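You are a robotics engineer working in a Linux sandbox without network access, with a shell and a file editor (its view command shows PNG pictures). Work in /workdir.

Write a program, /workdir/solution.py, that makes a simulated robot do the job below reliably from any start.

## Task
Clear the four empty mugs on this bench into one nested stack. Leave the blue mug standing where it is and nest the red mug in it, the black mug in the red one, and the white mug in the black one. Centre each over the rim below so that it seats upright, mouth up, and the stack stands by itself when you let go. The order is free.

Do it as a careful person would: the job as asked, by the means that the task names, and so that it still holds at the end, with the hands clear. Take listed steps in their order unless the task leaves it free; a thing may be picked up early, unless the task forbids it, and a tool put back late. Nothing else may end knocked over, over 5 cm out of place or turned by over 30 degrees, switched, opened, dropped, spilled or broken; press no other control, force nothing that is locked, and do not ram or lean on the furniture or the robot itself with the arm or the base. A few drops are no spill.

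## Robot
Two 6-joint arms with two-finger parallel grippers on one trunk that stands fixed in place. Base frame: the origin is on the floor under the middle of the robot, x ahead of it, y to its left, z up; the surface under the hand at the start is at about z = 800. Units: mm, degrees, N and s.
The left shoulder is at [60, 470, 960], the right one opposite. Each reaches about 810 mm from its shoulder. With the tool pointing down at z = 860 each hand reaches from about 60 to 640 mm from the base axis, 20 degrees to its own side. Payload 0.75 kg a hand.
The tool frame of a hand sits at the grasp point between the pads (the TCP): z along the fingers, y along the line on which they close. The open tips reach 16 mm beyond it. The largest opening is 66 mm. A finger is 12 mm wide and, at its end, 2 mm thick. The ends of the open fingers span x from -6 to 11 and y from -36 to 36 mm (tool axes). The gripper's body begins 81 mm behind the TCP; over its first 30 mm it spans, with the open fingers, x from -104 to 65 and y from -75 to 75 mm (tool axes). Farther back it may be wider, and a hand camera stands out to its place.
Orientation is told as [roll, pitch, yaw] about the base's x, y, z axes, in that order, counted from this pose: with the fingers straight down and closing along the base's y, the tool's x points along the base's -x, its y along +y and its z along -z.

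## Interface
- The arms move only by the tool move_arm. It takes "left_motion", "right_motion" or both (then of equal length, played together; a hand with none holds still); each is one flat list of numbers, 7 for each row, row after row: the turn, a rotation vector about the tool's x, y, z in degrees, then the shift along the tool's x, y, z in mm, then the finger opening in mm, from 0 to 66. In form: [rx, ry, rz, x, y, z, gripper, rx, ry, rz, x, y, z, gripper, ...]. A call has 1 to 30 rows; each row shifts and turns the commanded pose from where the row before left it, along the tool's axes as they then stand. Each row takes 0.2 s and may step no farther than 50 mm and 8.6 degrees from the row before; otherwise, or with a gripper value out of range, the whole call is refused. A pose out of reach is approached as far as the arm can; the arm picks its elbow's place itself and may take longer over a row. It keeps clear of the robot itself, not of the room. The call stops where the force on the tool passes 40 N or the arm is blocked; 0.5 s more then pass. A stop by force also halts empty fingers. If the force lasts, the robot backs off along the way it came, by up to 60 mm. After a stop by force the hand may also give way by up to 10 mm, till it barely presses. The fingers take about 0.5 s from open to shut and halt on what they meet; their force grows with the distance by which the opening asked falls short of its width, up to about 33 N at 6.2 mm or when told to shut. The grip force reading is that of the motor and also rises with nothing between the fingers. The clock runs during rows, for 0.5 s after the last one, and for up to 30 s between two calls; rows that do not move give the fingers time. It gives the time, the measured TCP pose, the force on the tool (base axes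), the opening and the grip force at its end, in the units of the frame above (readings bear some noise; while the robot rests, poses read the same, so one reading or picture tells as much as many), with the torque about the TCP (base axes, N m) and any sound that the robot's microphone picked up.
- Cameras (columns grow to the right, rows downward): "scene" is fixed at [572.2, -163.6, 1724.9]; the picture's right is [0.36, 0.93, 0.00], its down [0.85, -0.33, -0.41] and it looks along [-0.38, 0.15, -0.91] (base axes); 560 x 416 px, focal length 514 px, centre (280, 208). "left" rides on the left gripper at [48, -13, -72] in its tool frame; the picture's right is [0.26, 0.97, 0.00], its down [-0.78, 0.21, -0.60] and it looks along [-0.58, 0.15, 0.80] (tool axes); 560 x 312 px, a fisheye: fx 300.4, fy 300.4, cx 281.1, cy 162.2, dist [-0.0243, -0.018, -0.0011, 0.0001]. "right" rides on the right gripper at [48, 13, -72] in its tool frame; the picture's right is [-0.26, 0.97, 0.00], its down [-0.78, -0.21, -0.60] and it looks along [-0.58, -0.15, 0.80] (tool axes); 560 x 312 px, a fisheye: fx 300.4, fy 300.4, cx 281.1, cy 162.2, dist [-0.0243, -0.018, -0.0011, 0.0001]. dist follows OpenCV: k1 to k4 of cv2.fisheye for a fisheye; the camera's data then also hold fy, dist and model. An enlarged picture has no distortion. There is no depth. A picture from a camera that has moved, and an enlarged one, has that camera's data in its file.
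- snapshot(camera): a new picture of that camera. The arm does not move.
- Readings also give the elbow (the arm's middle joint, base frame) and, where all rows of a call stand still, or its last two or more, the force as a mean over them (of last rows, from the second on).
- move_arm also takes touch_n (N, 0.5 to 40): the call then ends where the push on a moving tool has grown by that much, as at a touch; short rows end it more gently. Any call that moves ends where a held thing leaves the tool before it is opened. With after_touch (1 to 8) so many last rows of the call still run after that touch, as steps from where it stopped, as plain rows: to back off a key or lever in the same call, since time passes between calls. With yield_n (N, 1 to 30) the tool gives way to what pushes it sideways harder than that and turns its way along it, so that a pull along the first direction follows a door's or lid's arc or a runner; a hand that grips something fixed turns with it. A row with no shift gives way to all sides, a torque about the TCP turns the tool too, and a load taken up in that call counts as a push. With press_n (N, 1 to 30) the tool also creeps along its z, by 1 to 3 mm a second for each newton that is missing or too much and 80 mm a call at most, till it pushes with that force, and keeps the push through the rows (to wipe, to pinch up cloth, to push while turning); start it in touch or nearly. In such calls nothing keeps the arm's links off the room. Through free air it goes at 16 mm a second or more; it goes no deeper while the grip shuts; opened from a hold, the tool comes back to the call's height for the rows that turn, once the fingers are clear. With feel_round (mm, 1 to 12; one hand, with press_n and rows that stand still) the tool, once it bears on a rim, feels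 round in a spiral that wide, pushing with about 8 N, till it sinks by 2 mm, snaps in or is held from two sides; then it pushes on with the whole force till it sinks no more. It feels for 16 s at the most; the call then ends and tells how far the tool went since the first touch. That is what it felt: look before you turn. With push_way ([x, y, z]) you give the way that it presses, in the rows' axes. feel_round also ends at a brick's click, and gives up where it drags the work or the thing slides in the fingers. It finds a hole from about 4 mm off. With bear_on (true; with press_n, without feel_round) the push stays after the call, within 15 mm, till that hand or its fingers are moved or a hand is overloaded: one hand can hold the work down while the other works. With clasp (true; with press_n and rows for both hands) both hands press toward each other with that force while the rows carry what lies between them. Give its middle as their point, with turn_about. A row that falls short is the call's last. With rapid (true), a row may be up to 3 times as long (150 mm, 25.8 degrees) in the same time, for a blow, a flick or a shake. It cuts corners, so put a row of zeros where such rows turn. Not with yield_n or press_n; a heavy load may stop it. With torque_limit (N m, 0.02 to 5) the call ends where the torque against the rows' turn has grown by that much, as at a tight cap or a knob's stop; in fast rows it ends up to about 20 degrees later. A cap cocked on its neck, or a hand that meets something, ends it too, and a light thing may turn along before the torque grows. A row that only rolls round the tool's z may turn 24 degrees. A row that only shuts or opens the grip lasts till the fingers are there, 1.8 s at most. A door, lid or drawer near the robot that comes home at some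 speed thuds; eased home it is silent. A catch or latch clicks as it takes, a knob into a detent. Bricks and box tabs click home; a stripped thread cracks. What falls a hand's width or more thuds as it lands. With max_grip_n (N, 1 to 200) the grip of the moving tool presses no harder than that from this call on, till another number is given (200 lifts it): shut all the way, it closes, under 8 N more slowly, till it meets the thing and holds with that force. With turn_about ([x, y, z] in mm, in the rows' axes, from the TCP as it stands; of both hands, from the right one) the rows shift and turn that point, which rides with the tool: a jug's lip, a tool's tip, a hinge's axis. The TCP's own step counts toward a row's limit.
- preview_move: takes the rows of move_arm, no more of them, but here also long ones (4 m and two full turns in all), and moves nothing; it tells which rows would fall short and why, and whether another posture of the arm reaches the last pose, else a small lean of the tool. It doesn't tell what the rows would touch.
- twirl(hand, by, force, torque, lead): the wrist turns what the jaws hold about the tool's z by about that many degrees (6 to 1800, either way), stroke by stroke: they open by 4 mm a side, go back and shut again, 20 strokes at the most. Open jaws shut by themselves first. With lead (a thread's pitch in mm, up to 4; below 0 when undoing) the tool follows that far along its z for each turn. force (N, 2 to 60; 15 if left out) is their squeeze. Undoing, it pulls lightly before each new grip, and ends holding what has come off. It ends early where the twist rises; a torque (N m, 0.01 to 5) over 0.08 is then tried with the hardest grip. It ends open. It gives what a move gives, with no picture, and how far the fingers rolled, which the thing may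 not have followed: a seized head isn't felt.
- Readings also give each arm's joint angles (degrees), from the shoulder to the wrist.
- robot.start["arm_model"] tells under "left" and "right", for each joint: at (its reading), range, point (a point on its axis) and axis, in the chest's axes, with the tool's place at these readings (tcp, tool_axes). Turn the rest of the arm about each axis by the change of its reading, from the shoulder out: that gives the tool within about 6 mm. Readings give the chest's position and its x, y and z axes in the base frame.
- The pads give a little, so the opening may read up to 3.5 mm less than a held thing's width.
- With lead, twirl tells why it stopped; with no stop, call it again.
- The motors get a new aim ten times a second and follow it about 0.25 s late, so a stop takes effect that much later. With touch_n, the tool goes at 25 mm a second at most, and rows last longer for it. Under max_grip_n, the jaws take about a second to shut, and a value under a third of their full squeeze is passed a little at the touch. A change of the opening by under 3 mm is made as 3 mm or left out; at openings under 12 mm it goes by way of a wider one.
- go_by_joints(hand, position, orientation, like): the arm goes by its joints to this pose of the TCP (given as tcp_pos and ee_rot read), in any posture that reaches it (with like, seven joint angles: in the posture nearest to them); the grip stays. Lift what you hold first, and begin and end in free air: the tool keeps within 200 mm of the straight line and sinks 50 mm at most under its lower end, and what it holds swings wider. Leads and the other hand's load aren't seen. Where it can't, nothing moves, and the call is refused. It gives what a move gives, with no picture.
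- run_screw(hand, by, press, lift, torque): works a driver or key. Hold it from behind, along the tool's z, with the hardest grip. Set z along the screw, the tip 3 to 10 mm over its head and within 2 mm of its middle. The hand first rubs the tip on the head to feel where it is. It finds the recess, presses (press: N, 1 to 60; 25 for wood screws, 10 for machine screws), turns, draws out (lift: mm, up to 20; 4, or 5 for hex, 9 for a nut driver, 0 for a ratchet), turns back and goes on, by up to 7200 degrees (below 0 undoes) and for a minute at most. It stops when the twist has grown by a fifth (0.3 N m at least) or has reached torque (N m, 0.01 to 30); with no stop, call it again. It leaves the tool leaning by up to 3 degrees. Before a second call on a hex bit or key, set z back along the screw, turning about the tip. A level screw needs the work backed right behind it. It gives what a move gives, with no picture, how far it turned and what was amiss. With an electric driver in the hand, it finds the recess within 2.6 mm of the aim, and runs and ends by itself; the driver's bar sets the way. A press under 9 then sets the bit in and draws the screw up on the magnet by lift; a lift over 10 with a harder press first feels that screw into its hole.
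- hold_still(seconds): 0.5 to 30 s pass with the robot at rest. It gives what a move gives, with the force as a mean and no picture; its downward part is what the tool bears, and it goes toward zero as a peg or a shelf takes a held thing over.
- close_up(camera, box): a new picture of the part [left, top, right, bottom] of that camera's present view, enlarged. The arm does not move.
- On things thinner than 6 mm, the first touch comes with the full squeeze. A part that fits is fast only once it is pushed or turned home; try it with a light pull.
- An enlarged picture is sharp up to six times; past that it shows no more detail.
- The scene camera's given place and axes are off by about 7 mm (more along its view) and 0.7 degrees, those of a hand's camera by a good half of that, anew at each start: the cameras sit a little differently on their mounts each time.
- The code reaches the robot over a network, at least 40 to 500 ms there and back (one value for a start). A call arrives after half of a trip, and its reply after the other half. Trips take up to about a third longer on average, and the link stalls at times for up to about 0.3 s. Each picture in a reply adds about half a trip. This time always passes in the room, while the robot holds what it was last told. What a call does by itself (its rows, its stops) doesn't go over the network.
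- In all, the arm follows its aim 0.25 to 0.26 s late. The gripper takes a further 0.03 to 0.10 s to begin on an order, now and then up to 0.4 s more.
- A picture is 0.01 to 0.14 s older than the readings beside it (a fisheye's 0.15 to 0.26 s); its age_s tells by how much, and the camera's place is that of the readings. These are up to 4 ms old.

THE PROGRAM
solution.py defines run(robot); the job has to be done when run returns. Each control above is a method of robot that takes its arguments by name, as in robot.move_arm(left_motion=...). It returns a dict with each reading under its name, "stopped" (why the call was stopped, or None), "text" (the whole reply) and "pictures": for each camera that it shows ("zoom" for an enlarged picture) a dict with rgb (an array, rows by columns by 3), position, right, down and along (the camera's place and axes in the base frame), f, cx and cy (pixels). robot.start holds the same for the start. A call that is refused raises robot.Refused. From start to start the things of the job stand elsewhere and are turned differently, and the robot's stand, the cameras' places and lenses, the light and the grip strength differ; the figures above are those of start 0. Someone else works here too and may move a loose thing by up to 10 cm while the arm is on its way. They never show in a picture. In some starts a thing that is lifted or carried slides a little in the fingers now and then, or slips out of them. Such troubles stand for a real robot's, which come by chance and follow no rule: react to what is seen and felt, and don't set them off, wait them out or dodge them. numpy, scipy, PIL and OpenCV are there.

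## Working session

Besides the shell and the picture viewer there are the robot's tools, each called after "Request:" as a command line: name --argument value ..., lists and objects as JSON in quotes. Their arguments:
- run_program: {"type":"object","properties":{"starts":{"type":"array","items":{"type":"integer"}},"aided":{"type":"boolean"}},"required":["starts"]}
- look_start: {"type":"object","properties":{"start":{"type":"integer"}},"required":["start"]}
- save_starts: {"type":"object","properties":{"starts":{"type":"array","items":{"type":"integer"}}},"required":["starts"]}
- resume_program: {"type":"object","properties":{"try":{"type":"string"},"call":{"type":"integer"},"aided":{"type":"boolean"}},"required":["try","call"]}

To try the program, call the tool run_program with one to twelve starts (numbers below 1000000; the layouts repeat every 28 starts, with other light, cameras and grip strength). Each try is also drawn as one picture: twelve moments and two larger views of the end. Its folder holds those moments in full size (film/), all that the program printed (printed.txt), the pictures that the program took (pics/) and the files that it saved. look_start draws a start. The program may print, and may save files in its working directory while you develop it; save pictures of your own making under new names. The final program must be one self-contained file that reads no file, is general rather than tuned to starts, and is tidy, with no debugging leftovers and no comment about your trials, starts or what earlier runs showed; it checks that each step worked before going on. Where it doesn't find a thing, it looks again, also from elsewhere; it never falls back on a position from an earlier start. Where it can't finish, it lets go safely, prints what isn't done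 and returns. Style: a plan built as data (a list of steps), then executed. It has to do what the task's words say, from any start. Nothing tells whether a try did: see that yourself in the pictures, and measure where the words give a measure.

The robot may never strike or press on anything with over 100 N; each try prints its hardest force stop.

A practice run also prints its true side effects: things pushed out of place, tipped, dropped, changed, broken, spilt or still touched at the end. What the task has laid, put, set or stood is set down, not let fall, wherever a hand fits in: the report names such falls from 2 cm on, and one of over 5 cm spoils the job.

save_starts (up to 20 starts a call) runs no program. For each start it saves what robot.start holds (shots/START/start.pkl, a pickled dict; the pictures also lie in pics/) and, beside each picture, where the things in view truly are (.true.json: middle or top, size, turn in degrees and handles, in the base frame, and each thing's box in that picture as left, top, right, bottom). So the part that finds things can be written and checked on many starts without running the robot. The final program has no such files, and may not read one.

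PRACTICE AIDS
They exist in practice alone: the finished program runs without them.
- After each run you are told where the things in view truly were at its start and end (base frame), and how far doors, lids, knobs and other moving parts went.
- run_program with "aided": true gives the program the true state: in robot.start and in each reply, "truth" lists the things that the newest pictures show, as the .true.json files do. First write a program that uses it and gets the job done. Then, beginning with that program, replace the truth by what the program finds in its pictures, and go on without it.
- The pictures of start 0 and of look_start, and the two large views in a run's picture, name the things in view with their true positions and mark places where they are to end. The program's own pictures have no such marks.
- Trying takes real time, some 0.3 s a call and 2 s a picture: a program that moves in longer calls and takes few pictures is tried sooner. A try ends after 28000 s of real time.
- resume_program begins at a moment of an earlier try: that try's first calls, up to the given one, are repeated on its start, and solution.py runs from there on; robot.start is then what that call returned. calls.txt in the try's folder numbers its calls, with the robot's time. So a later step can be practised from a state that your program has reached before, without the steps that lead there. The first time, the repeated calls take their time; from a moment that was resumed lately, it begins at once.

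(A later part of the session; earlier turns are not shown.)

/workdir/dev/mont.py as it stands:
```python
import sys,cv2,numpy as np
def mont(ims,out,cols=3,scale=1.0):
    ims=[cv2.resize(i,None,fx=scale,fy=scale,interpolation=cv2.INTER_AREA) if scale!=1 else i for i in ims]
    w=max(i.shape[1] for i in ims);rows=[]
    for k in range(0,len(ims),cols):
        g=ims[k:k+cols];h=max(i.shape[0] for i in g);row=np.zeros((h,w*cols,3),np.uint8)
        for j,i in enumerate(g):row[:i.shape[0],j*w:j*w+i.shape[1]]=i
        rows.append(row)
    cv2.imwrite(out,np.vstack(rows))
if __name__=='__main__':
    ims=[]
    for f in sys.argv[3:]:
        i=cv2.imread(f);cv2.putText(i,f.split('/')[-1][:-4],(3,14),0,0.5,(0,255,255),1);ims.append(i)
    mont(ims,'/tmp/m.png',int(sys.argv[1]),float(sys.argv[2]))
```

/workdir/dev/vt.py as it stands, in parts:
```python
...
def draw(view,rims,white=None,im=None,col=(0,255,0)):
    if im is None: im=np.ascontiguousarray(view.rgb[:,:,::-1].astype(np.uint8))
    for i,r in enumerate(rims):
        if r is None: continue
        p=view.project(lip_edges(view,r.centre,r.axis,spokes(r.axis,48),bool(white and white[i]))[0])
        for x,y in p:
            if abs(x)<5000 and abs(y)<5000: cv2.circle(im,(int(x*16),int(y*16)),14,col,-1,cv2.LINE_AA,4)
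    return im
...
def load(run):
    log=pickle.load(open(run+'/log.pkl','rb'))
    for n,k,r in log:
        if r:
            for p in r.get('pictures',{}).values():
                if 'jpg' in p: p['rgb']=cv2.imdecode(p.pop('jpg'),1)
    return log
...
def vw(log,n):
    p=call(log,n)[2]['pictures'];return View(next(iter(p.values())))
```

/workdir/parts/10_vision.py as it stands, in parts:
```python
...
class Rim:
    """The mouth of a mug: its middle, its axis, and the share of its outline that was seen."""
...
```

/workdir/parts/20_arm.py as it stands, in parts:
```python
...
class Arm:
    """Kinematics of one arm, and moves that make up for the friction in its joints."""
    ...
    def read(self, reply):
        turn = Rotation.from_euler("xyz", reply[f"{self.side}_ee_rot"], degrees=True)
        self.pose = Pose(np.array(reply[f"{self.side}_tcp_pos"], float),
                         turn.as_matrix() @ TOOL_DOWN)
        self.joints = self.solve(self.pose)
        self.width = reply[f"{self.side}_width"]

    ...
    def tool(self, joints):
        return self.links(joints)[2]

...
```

```bash
cd /workdir; cat dev/hook.py dev/vt.py dev/build.sh dev/sub.py dev/ctx.sh dev/pics.py; cat /tmp/t8.py; ls shots | head -50; ls shots/0 shots/0/pics; cat shots/0/pics/*scene*.true.json | head -80
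```

```text
# ===== dev hook
import pickle as _pk, sys as _sys, builtins as _bi
np.set_printoptions(precision=1,suppress=True,linewidth=200)
class _Rec:
    def __init__(s,robot):
        s._r=robot;s.start=robot.start;s.Refused=robot.Refused;s.log=[('start',{},robot.start)];s.truth=robot.start.get('truth');s.t=0;s.n=0;s.last=robot.start
    def note(s,tag,**kw): s.log.append(('note:'+tag,kw,None))
    def __getattr__(s,name):
        def call(**kw):
            r=getattr(s._r,name)(**kw);s.n+=1
            if r.get('truth'): s.truth=r['truth']
            if 'time_s' in r: s.t=r['time_s']
            if 'left_ft_force' in r: s.last=r
            s.log.append((name,kw,{k:v for k,v in r.items()}));return r
        return call
    def mugs(s):
        return [(np.array(t['centre'])-19*level(t['yaw'])+[0,0,47.6],t['yaw'],t['tilt']) for t in (s.truth or []) if t['name']=='mug']
_out=open('dbg.txt','w')
def P(*a): _bi.print('%3d %5.1f'%(REC.n,REC.t),*a,file=_out,flush=True)
_prev=[set()]
def _tr():
    now=['(%d %d %d t%d)'%(*m[0],m[2]) for m in REC.mugs()];new=[x for x in now if x not in _prev[0]];_prev[0]=set(now)
    return ' T:'+' '.join(new) if new else ''
def DBG(tag,job,*a):
    REC.note(tag,**({'top':(a[2].centre,a[2].axis),'base':(job.base.centre,job.base.axis),'off':a[0],'axis':a[1]} if tag=='seat' else {}))
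    h=job.holder if job.transfer else None
    st='' if h is None else 'tcp %s w%.1f F%s'%(h.pose.place,h.width,np.array(REC.last[h.side+'_ft_force']).round())
    if tag=='survey': P(tag,{c:(m.rim.centre.round().tolist(),m.handle) for c,m in a[0].items()},_tr())
    elif tag=='ring':
        if a[0]!='scene' or a[2].seen<.9: P(tag,a[0],a[1],a[2].centre,'%.2f'%a[2].seen)
    elif tag=='choose': t=job.transfer;P(tag,h.side,t.grasp.lean,t.grasp.side,t.pick_heading,t.goal_heading,'goal',t.goal.centre,'cost%.1f'%t.cost)
    elif tag=='approach': P(tag,'seen%.2f'%a[0].seen,'skew',np.degrees(a[0].axis[:2]),'centre',a[1],'move',a[2].place-h.pose.place,_tr())
    elif tag=='watch': P(tag,'seen%.2f %.2f'%(a[0].seen,job.base.seen),a[0].centre,job.base.centre,np.degrees(a[0].axis[:2]),np.degrees(job.base.axis[:2]))
    elif tag=='seat': P(tag,'off',a[0],'tilt',np.degrees(a[1][:2]),'seen%.2f'%a[2].seen,st,_tr())
    elif tag=='carried': P(tag,'err',h.pose.place-a[0].place,st)
    else: P(tag,*a,st)
_run=run
def run(robot):
    global REC
    REC=_Rec(robot)
    try: _run(REC)
    finally:
        for n,k,r in REC.log:
            if r:
                for p in r.get('pictures',{}).values():
                    if 'rgb' in p: p['jpg']=cv2.imencode('.png',p.pop('rgb'))[1]
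        _pk.dump(REC.log,open('log.pkl','wb'))
import sys,pickle,time,glob,json
sys.path.insert(0,'/workdir/dev')
exec(''.join(open(f).read() for f in sorted(glob.glob('/workdir/parts/*.py'))))
from mont import mont
np.set_printoptions(precision=2,suppress=True,linewidth=200)
def draw(view,rims,white=None,im=None,col=(0,255,0)):
    if im is None: im=np.ascontiguousarray(view.rgb[:,:,::-1].astype(np.uint8))
    for i,r in enumerate(rims):
        if r is None: continue
        p=view.project(lip_edges(view,r.centre,r.axis,spokes(r.axis,48),bool(white and white[i]))[0])
        for x,y in p:
            if abs(x)<5000 and abs(y)<5000: cv2.circle(im,(int(x*16),int(y*16)),14,col,-1,cv2.LINE_AA,4)
    return im
def truth_rims(things):
    out=[]
    for t in things:
        if t['name']=='mug':
            out.append((np.array(t['centre'])-19*level(t['yaw'])+[0,0,47.6],t['yaw'],t['tilt']))
    return out
def load(run):
    log=pickle.load(open(run+'/log.pkl','rb'))
    for n,k,r in log:
        if r:
            for p in r.get('pictures',{}).values():
                if 'jpg' in p: p['rgb']=cv2.imdecode(p.pop('jpg'),1)
    return log
def call(log,n):
    return [e for e in log[1:] if not e[0].startswith('note')][n-1]
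def vw(log,n):
    p=call(log,n)[2]['pictures'];return View(next(iter(p.values())))
#!/bin/bash
cd /workdir; cat parts/*.py dev/hook.py > solution.py; python3 -m py_compile solution.py
def sub(p,*pairs):
    p='/workdir/'+p;s=open(p).read()
    for a,b in pairs:
        if isinstance(a,tuple): a=s[s.index(a[0]):s.index(a[1],s.index(a[0])) if a[1] else len(s)]
        assert a in s,(p,a)
        s=s.replace(a,b)
    open(p,'w').write(s)
#!/bin/bash
# ctx.sh run nbefore maxcount
echo "== $1"; grep -m${3:-3} -B${2:-4} SETBACK /workdir/runs/$1/dbg.txt | sed 's/  */ /g; s/\[ /[/g; s/the commanded pose is now the measured one//; s/(the readings are from after the stop)//; s/\.0,/,/g; s/\.0\]/]/g' | grep -v survey | cut -c1-200
# usage: pics.py size run:n run:n ... : montage of the picture taken at (or last before) call n
exec(open('/workdir/dev/vt.py').read())
S=int(sys.argv[1]);ims=[];logs={}
for a in sys.argv[2:]:
    run,n=a.split(':');n=int(n)
    if run not in logs: logs[run]=load('/workdir/runs/'+run)
    while not call(logs[run],n)[2].get('pictures'): n-=1
    im=np.ascontiguousarray(next(iter(call(logs[run],n)[2]['pictures'].values()))['rgb'][:,:,::-1]);k=S/max(im.shape[:2])
    im=cv2.resize(im,None,fx=k,fy=k,interpolation=cv2.INTER_AREA);c=np.zeros((S,S,3),np.uint8);c[:im.shape[0],:im.shape[1]]=im[:S,:S]
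    c=(255*(c/255.)**.75).astype(np.uint8);cv2.putText(c,'%s #%d'%(run,n),(3,14),0,.45,(0,255,0));ims.append(c)
W=min(len(ims),1400//S)
while len(ims)%W: ims.append(ims[0]*0)
cv2.imwrite('/tmp/m.png',np.vstack([np.hstack(ims[i:i+W]) for i in range(0,len(ims),W)]))
exec(open('/workdir/dev/vt.py').read())
DBG=lambda *a:None
class Fake:
    def __init__(s,st): s.start=st
C=['red','blue','black','white']
def fake_travel(arm,way,pace=0):
    path=np.concatenate([np.linspace(a,b,20) for a,b in itertools.pairwise([arm.joints,*way])]);b=arm.balls(path,arm.opening,arm.load)
    o=job.other(arm);g=min(room(b,list(job.mugs.values())).min(),99);ga=min(gap_between(b,o.balls(o.joints,o.opening,o.load)).min(),99)
    GAP.append((g,ga));
    if len(arm.load):
        t=arm.tool(path).place;st=np.linalg.norm(np.diff(t,axis=0),axis=1);LOW.append('%d/%d'%(st[t[1:,2]<950].sum(),st.sum()))
    arm.joints=way[-1];arm.pose=arm.tool(way[-1])
Arm.travel=fake_travel
def put(arm,pose): arm.pose=pose;arm.joints=arm.solve(pose)
for s in map(int,sys.argv[1:]):
    st=pickle.load(open(f'/workdir/shots/{s}/start.pkl','rb'));job=Job(Fake(st))
    T=truth_rims(json.load(open(f'/workdir/shots/{s}/pics/000_scene.true.json'))['things'])
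    o='';t0=time.time();GAP=[];LOW=[]
    for a in job.arms: job.park(a)
    job.mugs={c:Mug(Rim(t[0],UP),t[1]) for c,t in zip(C,T)}
    job.spots=[m.rim.centre for m in job.mugs.values()]
    while job.nested()<4:
        try:
            steps=job.next_steps();t=job.transfer;c=steps[0][1];g=t.grasp;a=g.arm;m=job.mugs[c]
            o+=' | %s%s%d%+d %d>%d c%.1f'%('' if len(steps)>5 else 'SHIFT%s '%t.goal.centre[:2].astype(int),g.arm.side[0],g.lean,g.side,t.pick_heading,t.goal_heading,t.cost)
            a.opening=36;job.go(a,a.solve(g.look_pose(m.rim,t.pick_heading)))
            put(a,g.pose(m.rim,t.pick_heading).shifted(CARRY*UP));job.mugs.pop(c);a.opening=0;a.load=g.load(m.handle-t.pick_heading);a.width=5
            job.carry(c)
            if t.watch_posture is not None: job.go(job.watcher,t.watch_posture)
            a.load=();a.opening=30;put(a,g.pose(t.goal,t.goal_heading).shifted(LIFT*UP));job.mugs[c]=t.moved(m)
            for a in job.arms: job.park(a)
        except Setback as e: o+=' !!!'+str(e);break
    print(s,o,'gap',np.min(GAP,0).round(),*LOW,'%.0fs'%(time.time()-t0))
0
1
10
11
12
13
14
15
16
17
18
19
2
20
21
22
23
24
25
26
27
28
29
3
30
31
32
33
34
35
36
37
38
39
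4
5
6
7
8
9
shots/0:
pics
start.pkl

shots/0/pics:
000_left.json
000_left.png
000_left.true.json
000_right.json
000_right.png
000_right.true.json
000_scene.json
000_scene.png
000_scene.true.json
{"time_s": 0.0, "things": [{"name": "mug", "centre": [371.0, 93.0, 847.0], "size": [116.0, 78.0, 95.0], "yaw": 118.0, "tilt": 0, "foot_top_z": [800.0, 895.0], "handles": [[346.0, 140.0, 855.0]], "box": [342, 246, 394, 308]}, {"name": "mug", "centre": [321.0, -98.0, 847.0], "size": [116.0, 78.0, 95.0], "yaw": -125.0, "tilt": 0, "foot_top_z": [800.0, 895.0], "handles": [[290.0, -141.0, 855.0]], "box": [230, 258, 295, 315]}, {"name": "mug", "centre": [473.0, -83.0, 847.0], "size": [116.0, 78.0, 95.0], "yaw": 122.0, "tilt": 0, "foot_top_z": [800.0, 895.0], "handles": [[444.0, -37.0, 855.0]], "box": [272, 334, 326, 401]}, {"name": "mug", "centre": [302.0, -249.0, 847.0], "size": [116.0, 78.0, 95.0], "yaw": 161.0, "tilt": 0, "foot_top_z": [800.0, 895.0], "handles": [[251.0, -231.0, 855.0]], "box": [147, 275, 202, 344]}, {"name": "blue second plug", "centre": [552.0, 108.0, 807.0], "size": [14.0, 14.0, 81.0], "yaw": 0.0, "tilt": 90, "foot_top_z": [800.0, 814.0], "box": [400, 360, 444, 382]}, {"name": "rehearsal cassette", "centre": [557.0, -250.0, 805.0], "size": [100.0, 64.0, 11.0], "yaw": -89.0, "tilt": 0, "foot_top_z": [800.0, 811.0]}, {"name": "blue patch lead", "centre": [590.0, -37.0, 804.0], "corners": [[552.0, 67.0, 807.0], [558.0, -119.0, 803.0], [608.0, -128.0, 803.0], [627.0, 77.0, 807.0]], "top_z": 807.0, "box": [309, 379, 402, 416]}, {"name": "session bench purple drawer", "centre": [406.0, -80.0, 678.0], "handles": [[217.0, -80.0, 700.0]], "moves": "slides", "axis": [-1.0, 0.0, 0.0], "now": 0.0, "shut_open": [0.0, 340.0]}, {"name": "old drive", "centre": [607.0, -410.0, 873.0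], "size": [102.0, 26.0, 147.0], "yaw": -90.0, "tilt": 0, "foot_top_z": [800.0, 947.0]}, {"name": "blue first plug", "centre": [627.0, 118.0, 807.0], "size": [14.0, 14.0, 81.0], "yaw": 0.0, "tilt": 90, "foot_top_z": [800.0, 814.0], "box": [432, 401, 471, 416]}]}
```

```bash
cd /workdir; grep -l "left the tool" runs/*/dbg.txt; for r in $(grep -l "left the tool" runs/*/dbg.txt); do echo == $r; grep -B3 -A2 "left the tool" $r | sed 's/  */ /g' | cut -c1-330; done; ls runs/013_start2
```

```text
runs/012_start4/dbg.txt
runs/013_start10/dbg.txt
runs/013_start2/dbg.txt
== runs/012_start4/dbg.txt
109 142.8 shut tcp [496.9 53.7 887.2] w5.5 F[ 2. -0. 2.]
110 145.2 lifted tcp [494.2 56.3 919.6] w5.5 F[ -2. 1. -13.]
116 155.4 watch seen0.81 0.80 [307.1 57.8 970.7] [307.1 57.5 971. ] [3. 3.] [2.9 3.2]
117 159.7 SETBACK the left arm was stopped: stopped in row 10 (left hand): the held thing left the tool; the commanded pose is now the measured one tcp [ 464.8 121.6 1095.9] w0.0 F[-0. -1. -1.]
128 176.4 survey {'red': ([299.0, 86.0, 986.0], 174.0), 'black': ([510.0, 117.0, 895.0], 76.0), 'white': ([372.0, -183.0, 895.0], 104.0)} T:(307 73 986 t1) (305 73 894 t0) (522 105 898 t6) (383 -196 894 t0)
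128 176.4 choose left 15.0 -1 -70.0 -100.0 goal [ 298.7 87. 1076. ] cost5.9
== runs/013_start10/dbg.txt
158 240.3 down 0.5698567577851597 tcp [ 427.2 -146.1 884.3] w35.9 F[11. 11. -4.]
159 242.0 shut tcp [ 427.2 -146.6 885.2] w4.9 F[10. 6. 2.]
160 244.5 lifted tcp [ 428.8 -149.4 938. ] w4.8 F[ -1. -1. -13.]
161 247.5 SETBACK the right arm was stopped (stopped in row 8 (right hand): the held thing left the tool; the commanded pose is now the measured one) tcp [431.4 -53.2 956.7] w0.0 F[-5. -4. -3.]
167 256.3 survey {'black': ([267.0, 117.0, 1076.0], 110.0), 'white': ([434.0, -88.0, 895.0], 110.0)} T:(446 -89 894 t0)
167 256.3 choose left 45.0 1 -80.0 -70.0 goal [ 267.2 118.5 1166.5] cost10.6
== runs/013_start2/dbg.txt
 18 24.1 shut tcp [320.6 248.6 885.5] w5.8 F[-2. 1. 6.]
 19 26.6 lifted tcp [320.7 248. 945. ] w5.8 F[ 1. -2. -14.]
 25 37.0 watch seen1.00 1.00 [356.3 31.4 893.1] [356.3 31.6 892.9] [ 2.4 -1.7] [ 2.4 -1.6]
 26 40.9 SETBACK the left arm was stopped (stopped in row 7 (left hand): the held thing left the tool; the commanded pose is now the measured one) tcp [ 337.7 196.9 1009.7] w0.0 F[ 2. 0. -0.]
 35 57.5 ring scene white [ 430.2 -227.6 897.4] 0.81
 36 57.5 survey {'blue': ([358.0, 6.0, 895.0], 16.0), 'black': ([519.0, -14.0, 895.0], 90.0), 'white': ([430.0, -229.0, 895.0], 26.0), 'red': ([356.0, 166.0, 895.0], 188.0)} T:(340 216 892 t41)
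calls.txt
dbg.txt
film
film.png
log.pkl
pics
printed.txt
solution.py
```

Request:
run_program --starts '[2,4,10,15,21,27]' --aided true

```text
start 2: the program crashed; ended at 122 s after 66 calls; force stops 2, the hardest at 40 N; side effects: mug4 is still touched; picture: runs/014_start2/film.png
truly, at the start (base frame, mm): mug middle [359.0, 204.0, 847.0], turned -30.0 degrees; mug middle [379.0, 30.0, 847.0], turned 17.0 degrees; mug middle [523.0, 24.0, 847.0], turned 92.0 degrees; mug middle [453.0, -200.0, 847.0], turned 26.0 degrees; blue second plug middle [602.0, 208.0, 807.0], turned 0.0 degrees; blue first plug middle [677.0, 218.0, 807.0], turned 0.0 degrees; blue patch lead middle [640.0, 63.0, 804.0]; rehearsal cassette middle [607.0, -150.0, 805.0], turned -89.0 degrees; microphone lead middle [639.0, 431.0, 805.0]
truly, at the end (base frame, mm): mug middle [355.0, 8.0, 939.0], turned -114.0 degrees; mug middle [379.0, 30.0, 847.0], turned 17.0 degrees; mug middle [368.0, 36.0, 1054.0], turned 99.0 degrees; mug middle [453.0, -200.0, 847.0], turned 26.0 degrees; blue patch lead middle [640.0, 63.0, 804.0]; rehearsal cassette middle [607.0, -150.0, 805.0], turned -89.0 degrees; blue second plug middle [602.0, 208.0, 807.0], turned 0.0 degrees; session bench purple drawer middle [456.0, 20.0, 678.0], slid to 0.0 (shut 0.0, open 340.0); blank cassette middle [697.0, -160.0, 805.0], turned -86.0 degrees; blue first plug middle [677.0, 218.0, 807.0], turned 0.0 degrees
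truly, parts that move: session bench purple drawer slides from 0 (shut) to 340 (open) mm: 0 at the start, 0 to 0 on the way, 0 at the end; session bench black drawer slides from 0 (shut) to 340 (open) mm: 0 at the start, 0 to 0 on the way, 0 at the end; lead tester power switch turns from 0 (shut) to 50 (open) degrees: -0 at the start, -0 to -0 on the way, -0 at the end; lead tester test button slides from 0 (shut) to 3 (open) mm: -0 at the start, -0 to -0 on the way, -0 at the end
foot + shift + turn @ (arm.pose.place - foot), turn @ arm.pose.axes), 4.0)
    ~~~~~~~~~^^^^^^^^^^^^^^^^^^^^^^^^^^^^^^^^^^^^^^^^^^^^^^^^^^^^^^^^^^^^^^^^^^^^^^^^^^^^^^^^
  File "solution.py", line 529, in glide
    self.trace([self.solve(pose) for pose in between(self.pose, target, pace, 2.0)])
    ~~~~~~~~~~^^^^^^^^^^^^^^^^^^^^^^^^^^^^^^^^^^^^^^^^^^^^^^^^^^^^^^^^^^^^^^^^^^^^^^
  File "solution.py", line 498, in trace
    self.follow([self.tool(q) for q in commands + commands[-1:]])
    ~~~~~~~~~~~^^^^^^^^^^^^^^^^^^^^^^^^^^^^^^^^^^^^^^^^^^^^^^^^^^
  File "solution.py", line 478, in follow
    raise Setback(f"the {self.side} arm was stopped ({reply['stopped']})")
<run_path>.Setback: the right arm was stopped (stopped in row 3 (right hand): the force on the tool passed its limit at 40 N (the readings are from after the stop); the commanded pose is now the measured one)

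During handling of the above exception, another exception occurred:

Traceback (most recent call last):
  File "solution.py", line 1226, in run
    try: _run(REC)
         ~~~~^^^^^
  File "solution.py", line 1182, in run
    job.recover()
    ~~~~~~~~~~~^^
  File "solution.py", line 1159, in recover
    self.carry(colour)
    ~~~~~~~~~~^^^^^^^^
  File "solution.py", line 1077, in carry
    self.go(arm, arm.solve(over), 25.0)
    ~~~~~~~^^^^^^^^^^^^^^^^^^^^^^^^^^^^
  File "solution.py", line 874, in go
    arm.travel(plan_route(arm, joints, list(self.mugs.values()), self.other(arm)), pace)
    ~~~~~~~~~~^^^^^^^^^^^^^^^^^^^^^^^^^^^^^^^^^^^^^^^^^^^^^^^^^^^^^^^^^^^^^^^^^^^^^^^^^^
  File "solution.py", line 525, in travel
    self.trace(np.stack([np.interp(marks, done, column) for column in path.T], axis=1))
    ~~~~~~~~~~^^^^^^^^^^^^^^^^^^^^^^^^^^^^^^^^^^^^^^^^^^^^^^^^^^^^^^^^^^^^^^^^^^^^^^^^^
  File "solution.py", line 498, in trace
    self.follow([self.tool(q) for q in commands + commands[-1:]])
    ~~~~~~~~~~~^^^^^^^^^^^^^^^^^^^^^^^^^^^^^^^^^^^^^^^^^^^^^^^^^^
  File "solution.py", line 478, in follow
    raise Setback(f"the {self.side} arm was stopped ({reply['stopped']})")
<run_path>.Setback: the right arm was stopped (stopped in row 3 (right hand): the force on the tool passed its limit at 40 N (the readings are from after the stop); the commanded pose is now the measured one)

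start 4: the program ran to its end; ended at 243 s after 166 calls; force stops 0; side effects: none; picture: runs/014_start4/film.png
truly, at the start (base frame, mm): mug middle [305.0, 267.0, 847.0], turned 90.0 degrees; mug middle [324.0, 69.0, 847.0], turned -16.0 degrees; mug middle [469.0, 55.0, 847.0], turned 69.0 degrees; mug middle [379.0, -178.0, 847.0], turned 105.0 degrees; rehearsal cassette middle [557.0, -150.0, 805.0], turned -89.0 degrees; blue second plug middle [552.0, 208.0, 807.0], turned 0.0 degrees
truly, at the end (base frame, mm): mug middle [291.0, 81.0, 939.0], turned 153.0 degrees; mug middle [324.0, 69.0, 847.0], turned -16.0 degrees; mug middle [301.0, 87.0, 1031.0], turned 107.0 degrees; mug middle [316.0, 52.0, 1121.0], turned -63.0 degrees; red foam windscreen middle [552.0, -425.0, 835.0]
truly, parts that move: session bench purple drawer slides from 0 (shut) to 340 (open) mm: 0 at the start, 0 to 0 on the way, 0 at the end; session bench black drawer slides from 0 (shut) to 340 (open) mm: 0 at the start, 0 to 0 on the way, 0 at the end; lead tester test button slides from 0 (shut) to 3 (open) mm: -0 at the start, -0 to -0 on the way, -0 at the end; lead tester power switch turns from 0 (shut) to 50 (open) degrees: -0 at the start, -0 to -0 on the way, -0 at the end
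The four mugs stand in one stack.

start 10: the program ran to its end; ended at 372 s after 244 calls; force stops 0; side effects: none; picture: runs/014_start10/film.png
truly, at the start (base frame, mm): mug middle [418.0, 175.0, 847.0], turned -56.0 degrees; mug middle [286.0, 98.0, 847.0], turned -77.0 degrees; mug middle [463.0, 25.0, 847.0], turned -103.0 degrees; mug middle [377.0, -126.0, 847.0], turned 125.0 degrees; blue second plug middle [552.0, 208.0, 807.0], turned 0.0 degrees; rehearsal cassette middle [557.0, -150.0, 805.0], turned -89.0 degrees; blue patch lead middle [590.0, 63.0, 804.0]; blue first plug middle [627.0, 218.0, 807.0], turned 0.0 degrees; session bench purple drawer middle [406.0, 20.0, 678.0], slid to 0.0 (shut 0.0, open 340.0)
truly, at the end (base frame, mm): mug middle [271.0, 99.0, 938.0], turned -126.0 degrees; mug middle [286.0, 97.0, 847.0], turned -77.0 degrees; mug middle [270.0, 95.0, 1029.0], turned -128.0 degrees; mug middle [281.0, 124.0, 1122.0], turned 84.0 degrees; red foam windscreen middle [552.0, -425.0, 835.0]; green preamp end plug middle [537.0, 602.0, 810.0], turned 0.0 degrees
truly, parts that move: session bench purple drawer slides from 0 (shut) to 340 (open) mm: 0 at the start, 0 to 0 on the way, 0 at the end; session bench black drawer slides from 0 (shut) to 340 (open) mm: 0 at the start, 0 to 0 on the way, 0 at the end; lead tester test button slides from 0 (shut) to 3 (open) mm: -0 at the start, -0 to -0 on the way, -0 at the end; lead tester power switch turns from 0 (shut) to 50 (open) degrees: -0 at the start, -0 to -0 on the way, -0 at the end
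Setback: the white mug does not go into its seat.
Setback: the white mug is not where it should be.
The four mugs stand in one stack.

start 15: the program ran to its end; ended at 324 s after 188 calls; force stops 0; side effects: mug2 tipped; picture: runs/014_start15/film.png
truly, at the start (base frame, mm): mug middle [440.0, 143.0, 847.0], turned 145.0 degrees; mug middle [368.0, -32.0, 847.0], turned -115.0 degrees; mug middle [518.0, -37.0, 847.0], turned -99.0 degrees; mug middle [443.0, -208.0, 847.0], turned 1.0 degrees; blue second plug middle [602.0, 158.0, 807.0], turned 0.0 degrees; rehearsal cassette middle [607.0, -200.0, 805.0], turned -89.0 degrees
truly, at the end (base frame, mm): mug middle [356.0, -16.0, 938.0], turned 175.0 degrees; mug middle [368.0, -35.0, 847.0], turned -111.0 degrees; mug middle [358.0, -32.0, 1030.0], turned -128.0 degrees; mug middle [501.0, -299.0, 831.0], turned 49.0 degrees
truly, parts that move: session bench purple drawer slides from 0 (shut) to 340 (open) mm: 0 at the start, 0 to 0 on the way, 0 at the end; session bench black drawer slides from 0 (shut) to 340 (open) mm: 0 at the start, 0 to 0 on the way, 0 at the end; lead tester test button slides from 0 (shut) to 3 (open) mm: -0 at the start, -0 to -0 on the way, -0 at the end; lead tester power switch turns from 0 (shut) to 50 (open) degrees: -0 at the start, -0 to -0 on the way, -0 at the end
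Setback: the right arm was stopped (stopped in row 8 (right hand): the held thing left the tool; the commanded pose is now the measured one).
Setback: no upright white mug is to be seen.
The four mugs stand in one stack.

start 21: the program ran to its end; ended at 280 s after 174 calls; force stops 1, the hardest at 40 N; side effects: none; picture: runs/014_start21/film.png
truly, at the start (base frame, mm): mug middle [439.0, 200.0, 847.0], turned -122.0 degrees; mug middle [346.0, -60.0, 847.0], turned 179.0 degrees; mug middle [532.0, -7.0, 847.0], turned -88.0 degrees; mug middle [462.0, -227.0, 847.0], turned 167.0 degrees; session bench purple drawer middle [456.0, -30.0, 678.0], slid to 0.0 (shut 0.0, open 340.0); rehearsal cassette middle [607.0, -200.0, 805.0], turned -89.0 degrees; blue second plug middle [602.0, 158.0, 807.0], turned 0.0 degrees
truly, at the end (base frame, mm): mug middle [360.0, -78.0, 938.0], turned -103.0 degrees; mug middle [346.0, -60.0, 847.0], turned 179.0 degrees; mug middle [365.0, -80.0, 1030.0], turned -89.0 degrees; mug middle [351.0, -57.0, 1122.0], turned 159.0 degrees
truly, parts that move: session bench purple drawer slides from 0 (shut) to 340 (open) mm: 0 at the start, 0 to 0 on the way, 0 at the end; session bench black drawer slides from 0 (shut) to 340 (open) mm: 0 at the start, 0 to 0 on the way, 0 at the end; lead tester test button slides from 0 (shut) to 3 (open) mm: -0 at the start, -0 to -0 on the way, -0 at the end; television remote mute button slides from 0 (shut) to 3 (open) mm: -0 at the start, -0 to -0 on the way, -0 at the end; television remote source button slides from 0 (shut) to 3 (open) mm: -0 at the start, -0 to -0 on the way, -0 at the end; lead tester power switch turns from 0 (shut) to 50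 (open) degrees: -0 at the start, -0 to -0 on the way, -0 at the end
Setback: the black mug is not where it should be.
Setback: the right arm was stopped (stopped in row 5 (right hand): the force on the tool passed its limit at 40 N (the readings are from after the stop); the commanded pose is now the measured one).
The four mugs stand in one stack.

start 27: the program ran to its end; ended at 238 s after 150 calls; force stops 0; side effects: none; picture: runs/014_start27/film.png
truly, at the start (base frame, mm): mug middle [327.0, 281.0, 847.0], turned -28.0 degrees; mug middle [340.0, 63.0, 847.0], turned 27.0 degrees; mug middle [467.0, -3.0, 847.0], turned 92.0 degrees; mug middle [380.0, -195.0, 847.0], turned -4.0 degrees; blue second plug middle [552.0, 208.0, 807.0], turned 0.0 degrees; blue first plug middle [627.0, 218.0, 807.0], turned 0.0 degrees; rehearsal cassette middle [557.0, -150.0, 805.0], turned -89.0 degrees; blue patch lead middle [590.0, 63.0, 804.0]; microphone lead middle [589.0, 431.0, 805.0]; session bench purple drawer middle [406.0, 20.0, 678.0], slid to 0.0 (shut 0.0, open 340.0); red second plug middle [682.0, 208.0, 807.0], turned 0.0 degrees
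truly, at the end (base frame, mm): mug middle [313.0, 41.0, 939.0], turned -128.0 degrees; mug middle [340.0, 63.0, 847.0], turned 27.0 degrees; mug middle [332.0, 70.0, 1030.0], turned 67.0 degrees; mug middle [313.0, 67.0, 1121.0], turned 133.0 degrees; red foam windscreen middle [552.0, -425.0, 835.0]
truly, parts that move: session bench purple drawer slides from 0 (shut) to 340 (open) mm: 0 at the start, 0 to 0 on the way, 0 at the end; television remote mute button slides from 0 (shut) to 3 (open) mm: -0 at the start, -0 to -0 on the way, -0 at the end; session bench black drawer slides from 0 (shut) to 340 (open) mm: 0 at the start, 0 to 0 on the way, 0 at the end; green microphone end plug release tab turns from 0 (shut) to 9 (open) degrees: -0 at the start, -0 to -0 on the way, -0 at the end; lead tester power switch turns from 0 (shut) to 50 (open) degrees: -0 at the start, -0 to -0 on the way, -0 at the end; session bench grey drawer slides from 0 (shut) to 340 (open) mm: 0 at the start, 0 to 0 on the way, 0 at the end; lead tester test button slides from 0 (shut) to 3 (open) mm: -0 at the start, -0 to -0 on the way, -0 at the end
The four mugs stand in one stack.
```

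```bash
cd /workdir; dev/ctx.sh 014_start2 9 1;  dev/ctx.sh 014_start10 12 1; dev/ctx.sh 014_start15 4 1; dev/ctx.sh 014_start21 5 2; tail -12 runs/014_start15/dbg.txt | sed 's/  */ /g' | cut -c1-250
```

```text
== 014_start2
 48 80.4 approach seen0.82 skew [0.6 -2.3] centre [531.2 9. 892.6] move [1.1 0.1 1.8] 
 49 84.0 down 1.1900023770991057 tcp [552.7 -22. 880.4] w36.0 F[-20. -19. 1.]
 50 85.8 shut tcp [552.8 -21.9 880.7] w8.4 F[-18. -16. 1.]
 52 89.0 lifted tcp [552.8 -22.1 914.1] w7.1 F[27. 25. -4.]
 53 94.9 carried err [0.3 -1.6 -1.2] tcp [359.5 -64.1 1107.8] w6.0 F[1. -2. 4.]
 58 103.0 watch seen0.96 0.98 [360.8 33.7 990. ] [360.9 33.6 989.7] [2.2 -1.4] [2.2 -1.6]
 60 106.8 seat off [12.7 -9.2 38.9] tilt [-12.5 -5.5] seen0.71 tcp [388.3 -16. 1106.7] w5.3 F[-12. -20. -15.] T:(366 9 1116 t14)
 61 106.8 seat off [12.7 -8.7 39.1] tilt [-12.6 -6. ] seen0.78 tcp [388.3 -16. 1106.7] w5.3 F[-12. -20. -15.] 
 63 110.5 seat off [1.8 0.5 25.1] tilt [-0.3 0. ] seen0.77 tcp [393.9 1.6 1091.9] w5.3 F[-20. -27. -20.] T:(365 23 1102 t1)
 64 112.3 SETBACK the right arm was stopped (stopped in row 3 (right hand): the force on the tool passed its limit at 40 N ; ) tcp [393.8 -0.8 1091.9] w5.3 F[-19. -26. -19.]
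== 014_start10
163 248.8 seat off [2.5 5.2 4.5] tilt [-1.1 -0.5] seen0.65 tcp [245.3 105.4 1169.2] w5.5 F[10. -16. 11.] T:(282 115 985 t3) (282 110 1077 t1) (282 116 1173 t1)
165 250.5 seat off [1. 1.8 11.3] tilt [-0.3 -0. ] seen0.67 tcp [246. 104.9 1174.1] w5.5 F[-7. 14. -17.] T:(282 114 985 t3) (281 109 1077 t2) (282 115 1178 t1)
167 252.1 seat off [-1. -0.9 8.2] tilt [0.5 0. ] seen0.67 tcp [245. 103. 1170.5] w5.5 F[1. -1. 4.] T:(281 113 1174 t0)
169 253.6 seat off [3.7 5.1 2.6] tilt [-1.5 -0.9] seen0.69 tcp [245.5 103. 1169.1] w5.5 F[10. -16. 10.] T:(282 115 985 t3) (282 110 1077 t1) (282 114 1173 t1)
171 255.2 seat off [0.9 1.5 11. ] tilt [-0.6 -0.3] seen0.72 tcp [245.3 103.6 1174.1] w5.5 F[-10. 13. -17.] T:(282 114 985 t3) (281 109 1077 t2) (281 114 1178 t1)
173 256.7 seat off [-1.5 -0.4 7.2] tilt [0.6 0.1] seen0.69 tcp [244.7 102.8 1169.9] w5.5 F[-0. 0. 4.] T:(281 113 1173 t0)
175 258.2 seat off [3.9 5.6 2.6] tilt [-1.4 -0.9] seen0.69 tcp [246. 103.1 1169.4] w5.5 F[6. -12. 4.] T:(283 114 1173 t1)
177 259.9 seat off [0.9 -0.5 13.7] tilt [-0.1 -0. ] seen0.69 tcp [245.9 103. 1175.9] w5.5 F[-8. 15. -17.] T:(282 113 1180 t1)
179 261.5 seat off [4.2 7.1 2.8] tilt [-1.5 -1.1] seen0.69 tcp [246. 104.6 1169.4] w5.5 F[9. -17. 10.] T:(283 115 1173 t1)
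181 263.2 seat off [1.5 1. 14.5] tilt [-0.4 -0.1] seen0.69 tcp [246.1 103.9 1177.1] w5.5 F[-8. 14. -18.] T:(282 114 1181 t1)
183 264.9 seat off [2.1 2.8 5.7] tilt [-0.7 -0.6] seen0.65 tcp [245.9 103.1 1170.3] w5.5 F[10. -17. 10.] T:(282 114 1174 t1)
185 266.8 seat off [-1.3 1.1 12.2] tilt [0.3 -0. ] seen0.72 tcp [244.1 101.6 1178. ] w5.5 F[-7. 13. -18.] T:(279 112 1181 t1)
186 268.4 SETBACK the white mug does not go into its seat tcp [244.8 100.7 1173.1] w5.5 F[9. -16. 10.]
== 014_start15
117 173.0 approach seen0.78 skew [1.6 0.4] centre [416.7 -215.9 888. ] move [0.2 -1.5 0.5] 
121 180.2 down 3.3323281448408144 tcp [413.1 -252.1 878.9] w36.2 F[4. 6. 19.]
122 181.9 shut tcp [412.4 -252.1 878.4] w9.3 F[-2. -0. 16.]
124 185.1 lifted tcp [413.9 -250.5 912.2] w8.0 F[4. 5. -10.]
125 188.9 SETBACK the right arm was stopped (stopped in row 8 (right hand): the held thing left the tool; ) tcp [413.9 -216.2 1052.3] w0.0 F[-2. -4. -2.]
== 014_start21
 52 72.8 opened tcp [389.4 -42.7 984.1] w14.3 F[3. -6. 2.]
 53 72.8 seat off [0.3 -0.6 1.1] tilt [-0.5 -0.4] seen0.78 tcp [389.4 -42.7 984.1] w14.3 F[3. -6. 2.] T:(364 -60 894 t0)
 56 78.0 seat off [0.3 -1. 1. ] tilt [-0.5 -0.2] seen0.97 tcp [388.7 -42.7 1048.7] w30.1 F[-6. 12. -2.] 
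 62 90.6 choose left 45.0 1 -20.0 -60.0 goal [361.2 -58. 1076. ] cost8.4
 65 98.2 SETBACK the black mug is not where it should be tcp [497.1 68.8 936.6] w36.0 F[-11. 14. 2.]
--
104 160.4 seat off [0.1 -0.9 1.1] tilt [0.6 -0. ] seen0.98 tcp [324.4 -60.9 1155.8] w30.1 F[-16. 23. -17.] 
110 174.6 choose right 45.0 -1 70.0 50.0 goal [363.9 -60.3 1166.5] cost7.6
113 181.2 approach seen0.77 skew [1.1 -3.1] centre [481.2 -241.1 895.5] move [5.1 -13.8 -0.3] 
116 183.6 approach seen0.75 skew [0.8 -3.2] centre [481.5 -240.6 896.1] move [1.4 0.3 0.7] 
118 189.2 SETBACK the right arm was stopped (stopped in row 5 (right hand): the force on the tool passed its limit at 40 N ; ) tcp [524. -248.5 908.1] w36.0 F[-4. 1. -2.]
161 272.9 survey {'black': ([371.0, -15.0, 1076.0], 234.0)} T:(488 -313 878 t89)
161 272.9 SETBACK no upright white mug is to be seen 
168 279.1 ring left black [ 366.4 -18.9 1074.4] 0.94
169 279.1 ring left white [ 635.5 -163.5 1021.9] 0.26
170 279.1 ring left white [ 451.2 -253.5 832.3] 0.16
174 290.8 ring left black [ 376.7 -5.6 1067.9] 0.97
180 306.4 ring left white [599.1 -38. 925.8] 0.17
181 306.4 ring left white [ 641.8 36.2 1098.5] 0.27
185 316.7 ring right black [ 359.3 -20. 1077.3] 0.99
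186 316.7 ring right white [ 675.4 431.4 1081.9] 0.26
187 316.7 ring right white [ 264.7 265.9 1045.6] 0.90
187 316.7 survey {'black': ([371.0, -15.0, 1076.0], 234.0), 'white': ([153813.0, 487782.0, 1166.0], 284.0)} 
```

View /workdir/runs/014_start15/film.png

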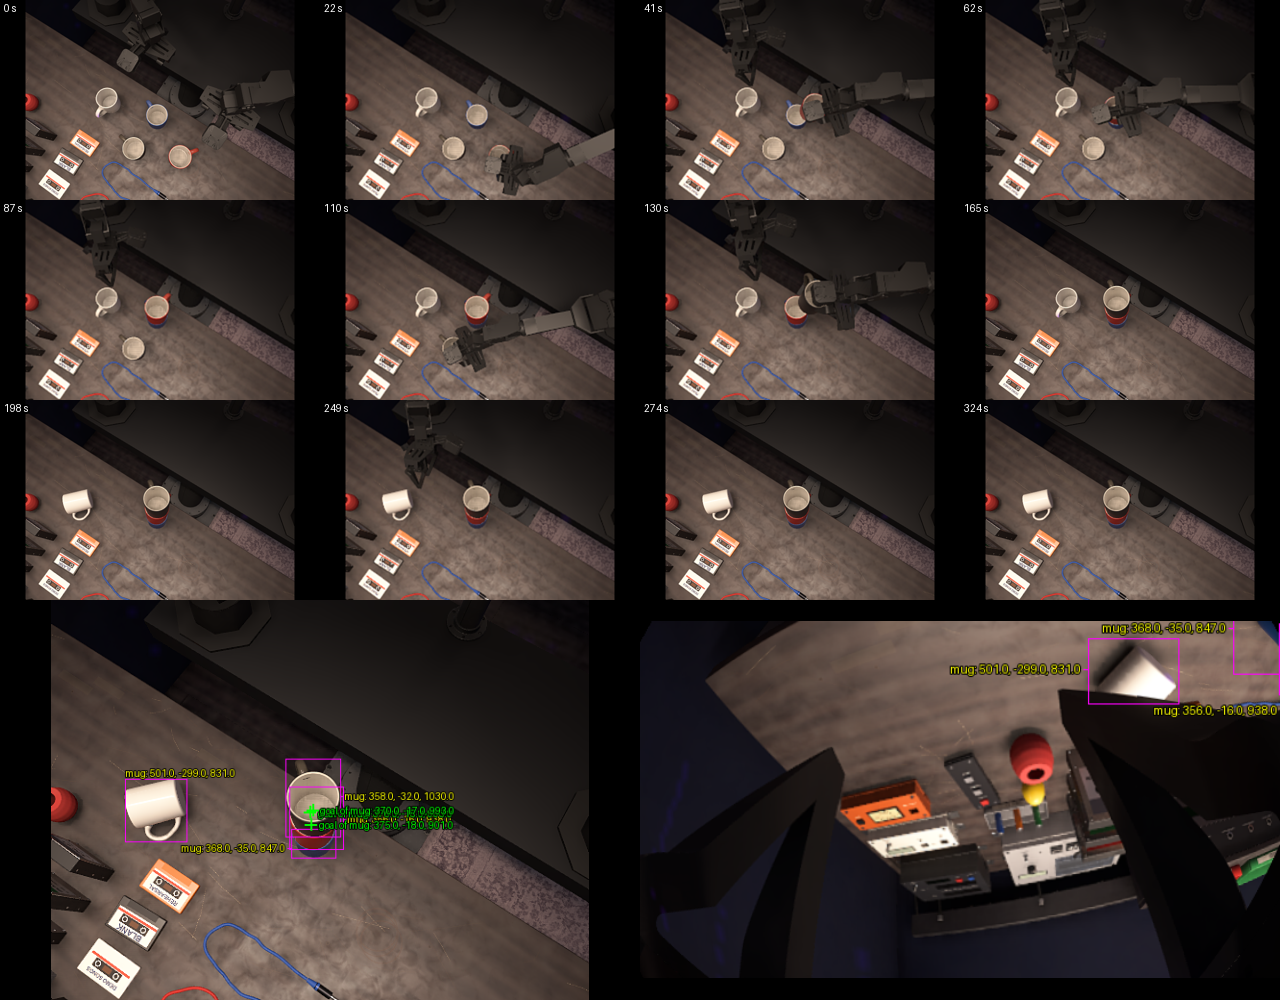

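```bash
cd /workdir
cat > /tmp/f1.py <<'E'
exec(open('/workdir/dev/vt.py').read())
class Fake:
    def __init__(s,st): s.start=st
def jac(arm,q):
    t=arm.tool(q);d=arm.tool(q+0.01*np.eye(6))
    w=Rotation.from_matrix(d.axes@t.axes.T).as_rotvec()/np.radians(.01)
    return np.hstack([(d.place-t.place)/1000/np.radians(.01),w]).T
D=[]
for run in sorted(glob.glob('/workdir/runs/01[34]_*')):
    log=pickle.load(open(run+'/log.pkl','rb'));st=log[0][2]
    for p in st['pictures'].values(): p['rgb']=cv2.imdecode(p.pop('jpg'),1)
    arms={s:Arm(Fake(st),s) for s in ('left','right')};T=[];n=0
    for name,k,r in log[1:]:
        if r is not None: n+=1
        if name=='move_arm':
            s='left' if 'left_motion' in k else 'right';a=arms[s];a.read(r);J=jac(a,a.joints)
            F=np.array(r[s+'_ft_force']);tau=J.T@np.r_[F,r[s+'_moment']];T.append(tau);D.append((*a.joints,*tau,np.linalg.norm(F)))
            if r['stopped'] and 'force' in r['stopped']: print('   stop',n,s,a.joints.round(),F,tau)
    print(run[-11:],np.percentile(T,3,axis=0),np.percentile(T,97,axis=0))
np.save('/tmp/D.npy',D)
E
python3 /tmp/f1.py
```

```text
   stop 15 left [-46.  13. 104.  19.  53. -64.] [-1.8  2.3  0.2] [ 0.24 -0.2   0.64 -0.06  0.31 -0.03]
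   stop 83 left [-50.  39.  61.  14.  66. -43.] [ 7.6 -9.4  3.1] [-0.61 -2.   -3.62  0.26 -2.12  0.04]
   stop 98 left [-50.  36.  69.  23.  51. -39.] [ 3.6 -3.6  4.3] [ 0.11 -2.35 -2.42  0.44 -0.71  0.05]
   stop 186 left [-47.  49.  46. -25.  50.  45.] [-20.8  21.6  -4.6] [-2.35  4.13  7.47  0.59  5.66  0.11]
013_start10 [-1.98 -7.42 -5.43 -0.69 -3.92 -0.11] [2.39 5.89 7.44 0.82 4.89 0.12]
013_start11 [-2.23 -2.5  -6.47 -1.05 -5.83 -0.13] [1.68 6.11 8.71 1.06 6.05 0.1 ]
013_start16 [-2.13 -8.32 -6.3  -0.88 -4.09 -0.14] [4.77 6.79 7.16 1.14 4.81 0.24]
/013_start2 [-1.54 -2.66 -5.27 -0.73 -3.46 -0.09] [1.28 1.72 5.54 0.71 3.45 0.11]
/013_start4 [-2.18 -5.3  -5.63 -0.61 -4.26 -0.09] [1.48 5.34 7.22 1.13 4.85 0.13]
/013_start8 [-2.36 -6.76 -8.61 -1.13 -4.69 -0.12] [1.6  4.74 8.1  1.06 5.35 0.11]
014_start10 [-2.65 -3.22 -5.66 -0.89 -4.15 -0.11] [1.73 6.18 7.88 1.07 4.7  0.08]
014_start15 [-1.13 -5.26 -7.29 -0.8  -6.14 -0.13] [1.22 7.09 8.66 0.69 5.6  0.3 ]
   stop 64 right [53. 34. 36.  3. 87.  6.] [-18.9 -25.8 -19.3] [ 0.26  6.59  9.28 -0.1   7.06 -0.02]
   stop 66 right [53. 33. 38.  3. 86.  5.] [-12.  -17.2 -12.2] [-0.22  4.08  6.03 -0.35  4.61 -0.09]
/014_start2 [-1.02 -2.   -4.98 -0.64 -4.03 -0.09] [0.72 6.92 9.29 0.51 7.09 0.11]
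   stop 118 right [  11.   24.  102.   66.   46. -103.] [-4.1  1.  -1.5] [ 1.05  0.83  1.53 -0.32  0.35  0.05]
014_start21 [-2.06 -2.96 -6.81 -0.87 -5.89 -0.1 ] [1.85 7.27 8.16 1.04 5.8  0.14]
014_start27 [-1.98 -2.09 -5.28 -0.76 -4.   -0.12] [1.18 7.02 7.88 1.09 4.77 0.12]
/014_start4 [-2.29 -2.19 -5.49 -0.76 -4.18 -0.11] [2.45 5.31 7.43 0.85 4.63 0.09]
```

```bash
cd /workdir; cat > /tmp/f2.py <<'E'
exec(open('/workdir/dev/vt.py').read())
log=load('/workdir/runs/'+sys.argv[1]);n=0;ims=[]
for name,k,r in log[1:]:
    if r is not None: n+=1
    if name=='note:seat' and n in map(int,sys.argv[2:]):
        v=vw(log,n);r=Rim(*k['top']);print(n,v.eye,r.centre,r.axis,np.linalg.norm(r.centre-v.eye))
        ims.append(cv2.resize(draw(v,[r],[True]),None,fx=1.3,fy=1.3))
h=max(i.shape[0] for i in ims)
cv2.imwrite('/tmp/m.png',np.hstack([np.pad(i,((0,h-i.shape[0]),(0,0),(0,0))) for i in ims]))
E
python3 /tmp/f2.py 014_start10 167 169
```

```text
167 [ 271.9  -84.1 1362.4] [ 280.29  111.9  1175.06] [0.05 0.   1.  ] 271.2643816766269
169 [ 271.9  -84.1 1362.4] [ 281.42  116.35 1169.4 ] [ 0.01 -0.01  1.  ] 278.42262334751786
```

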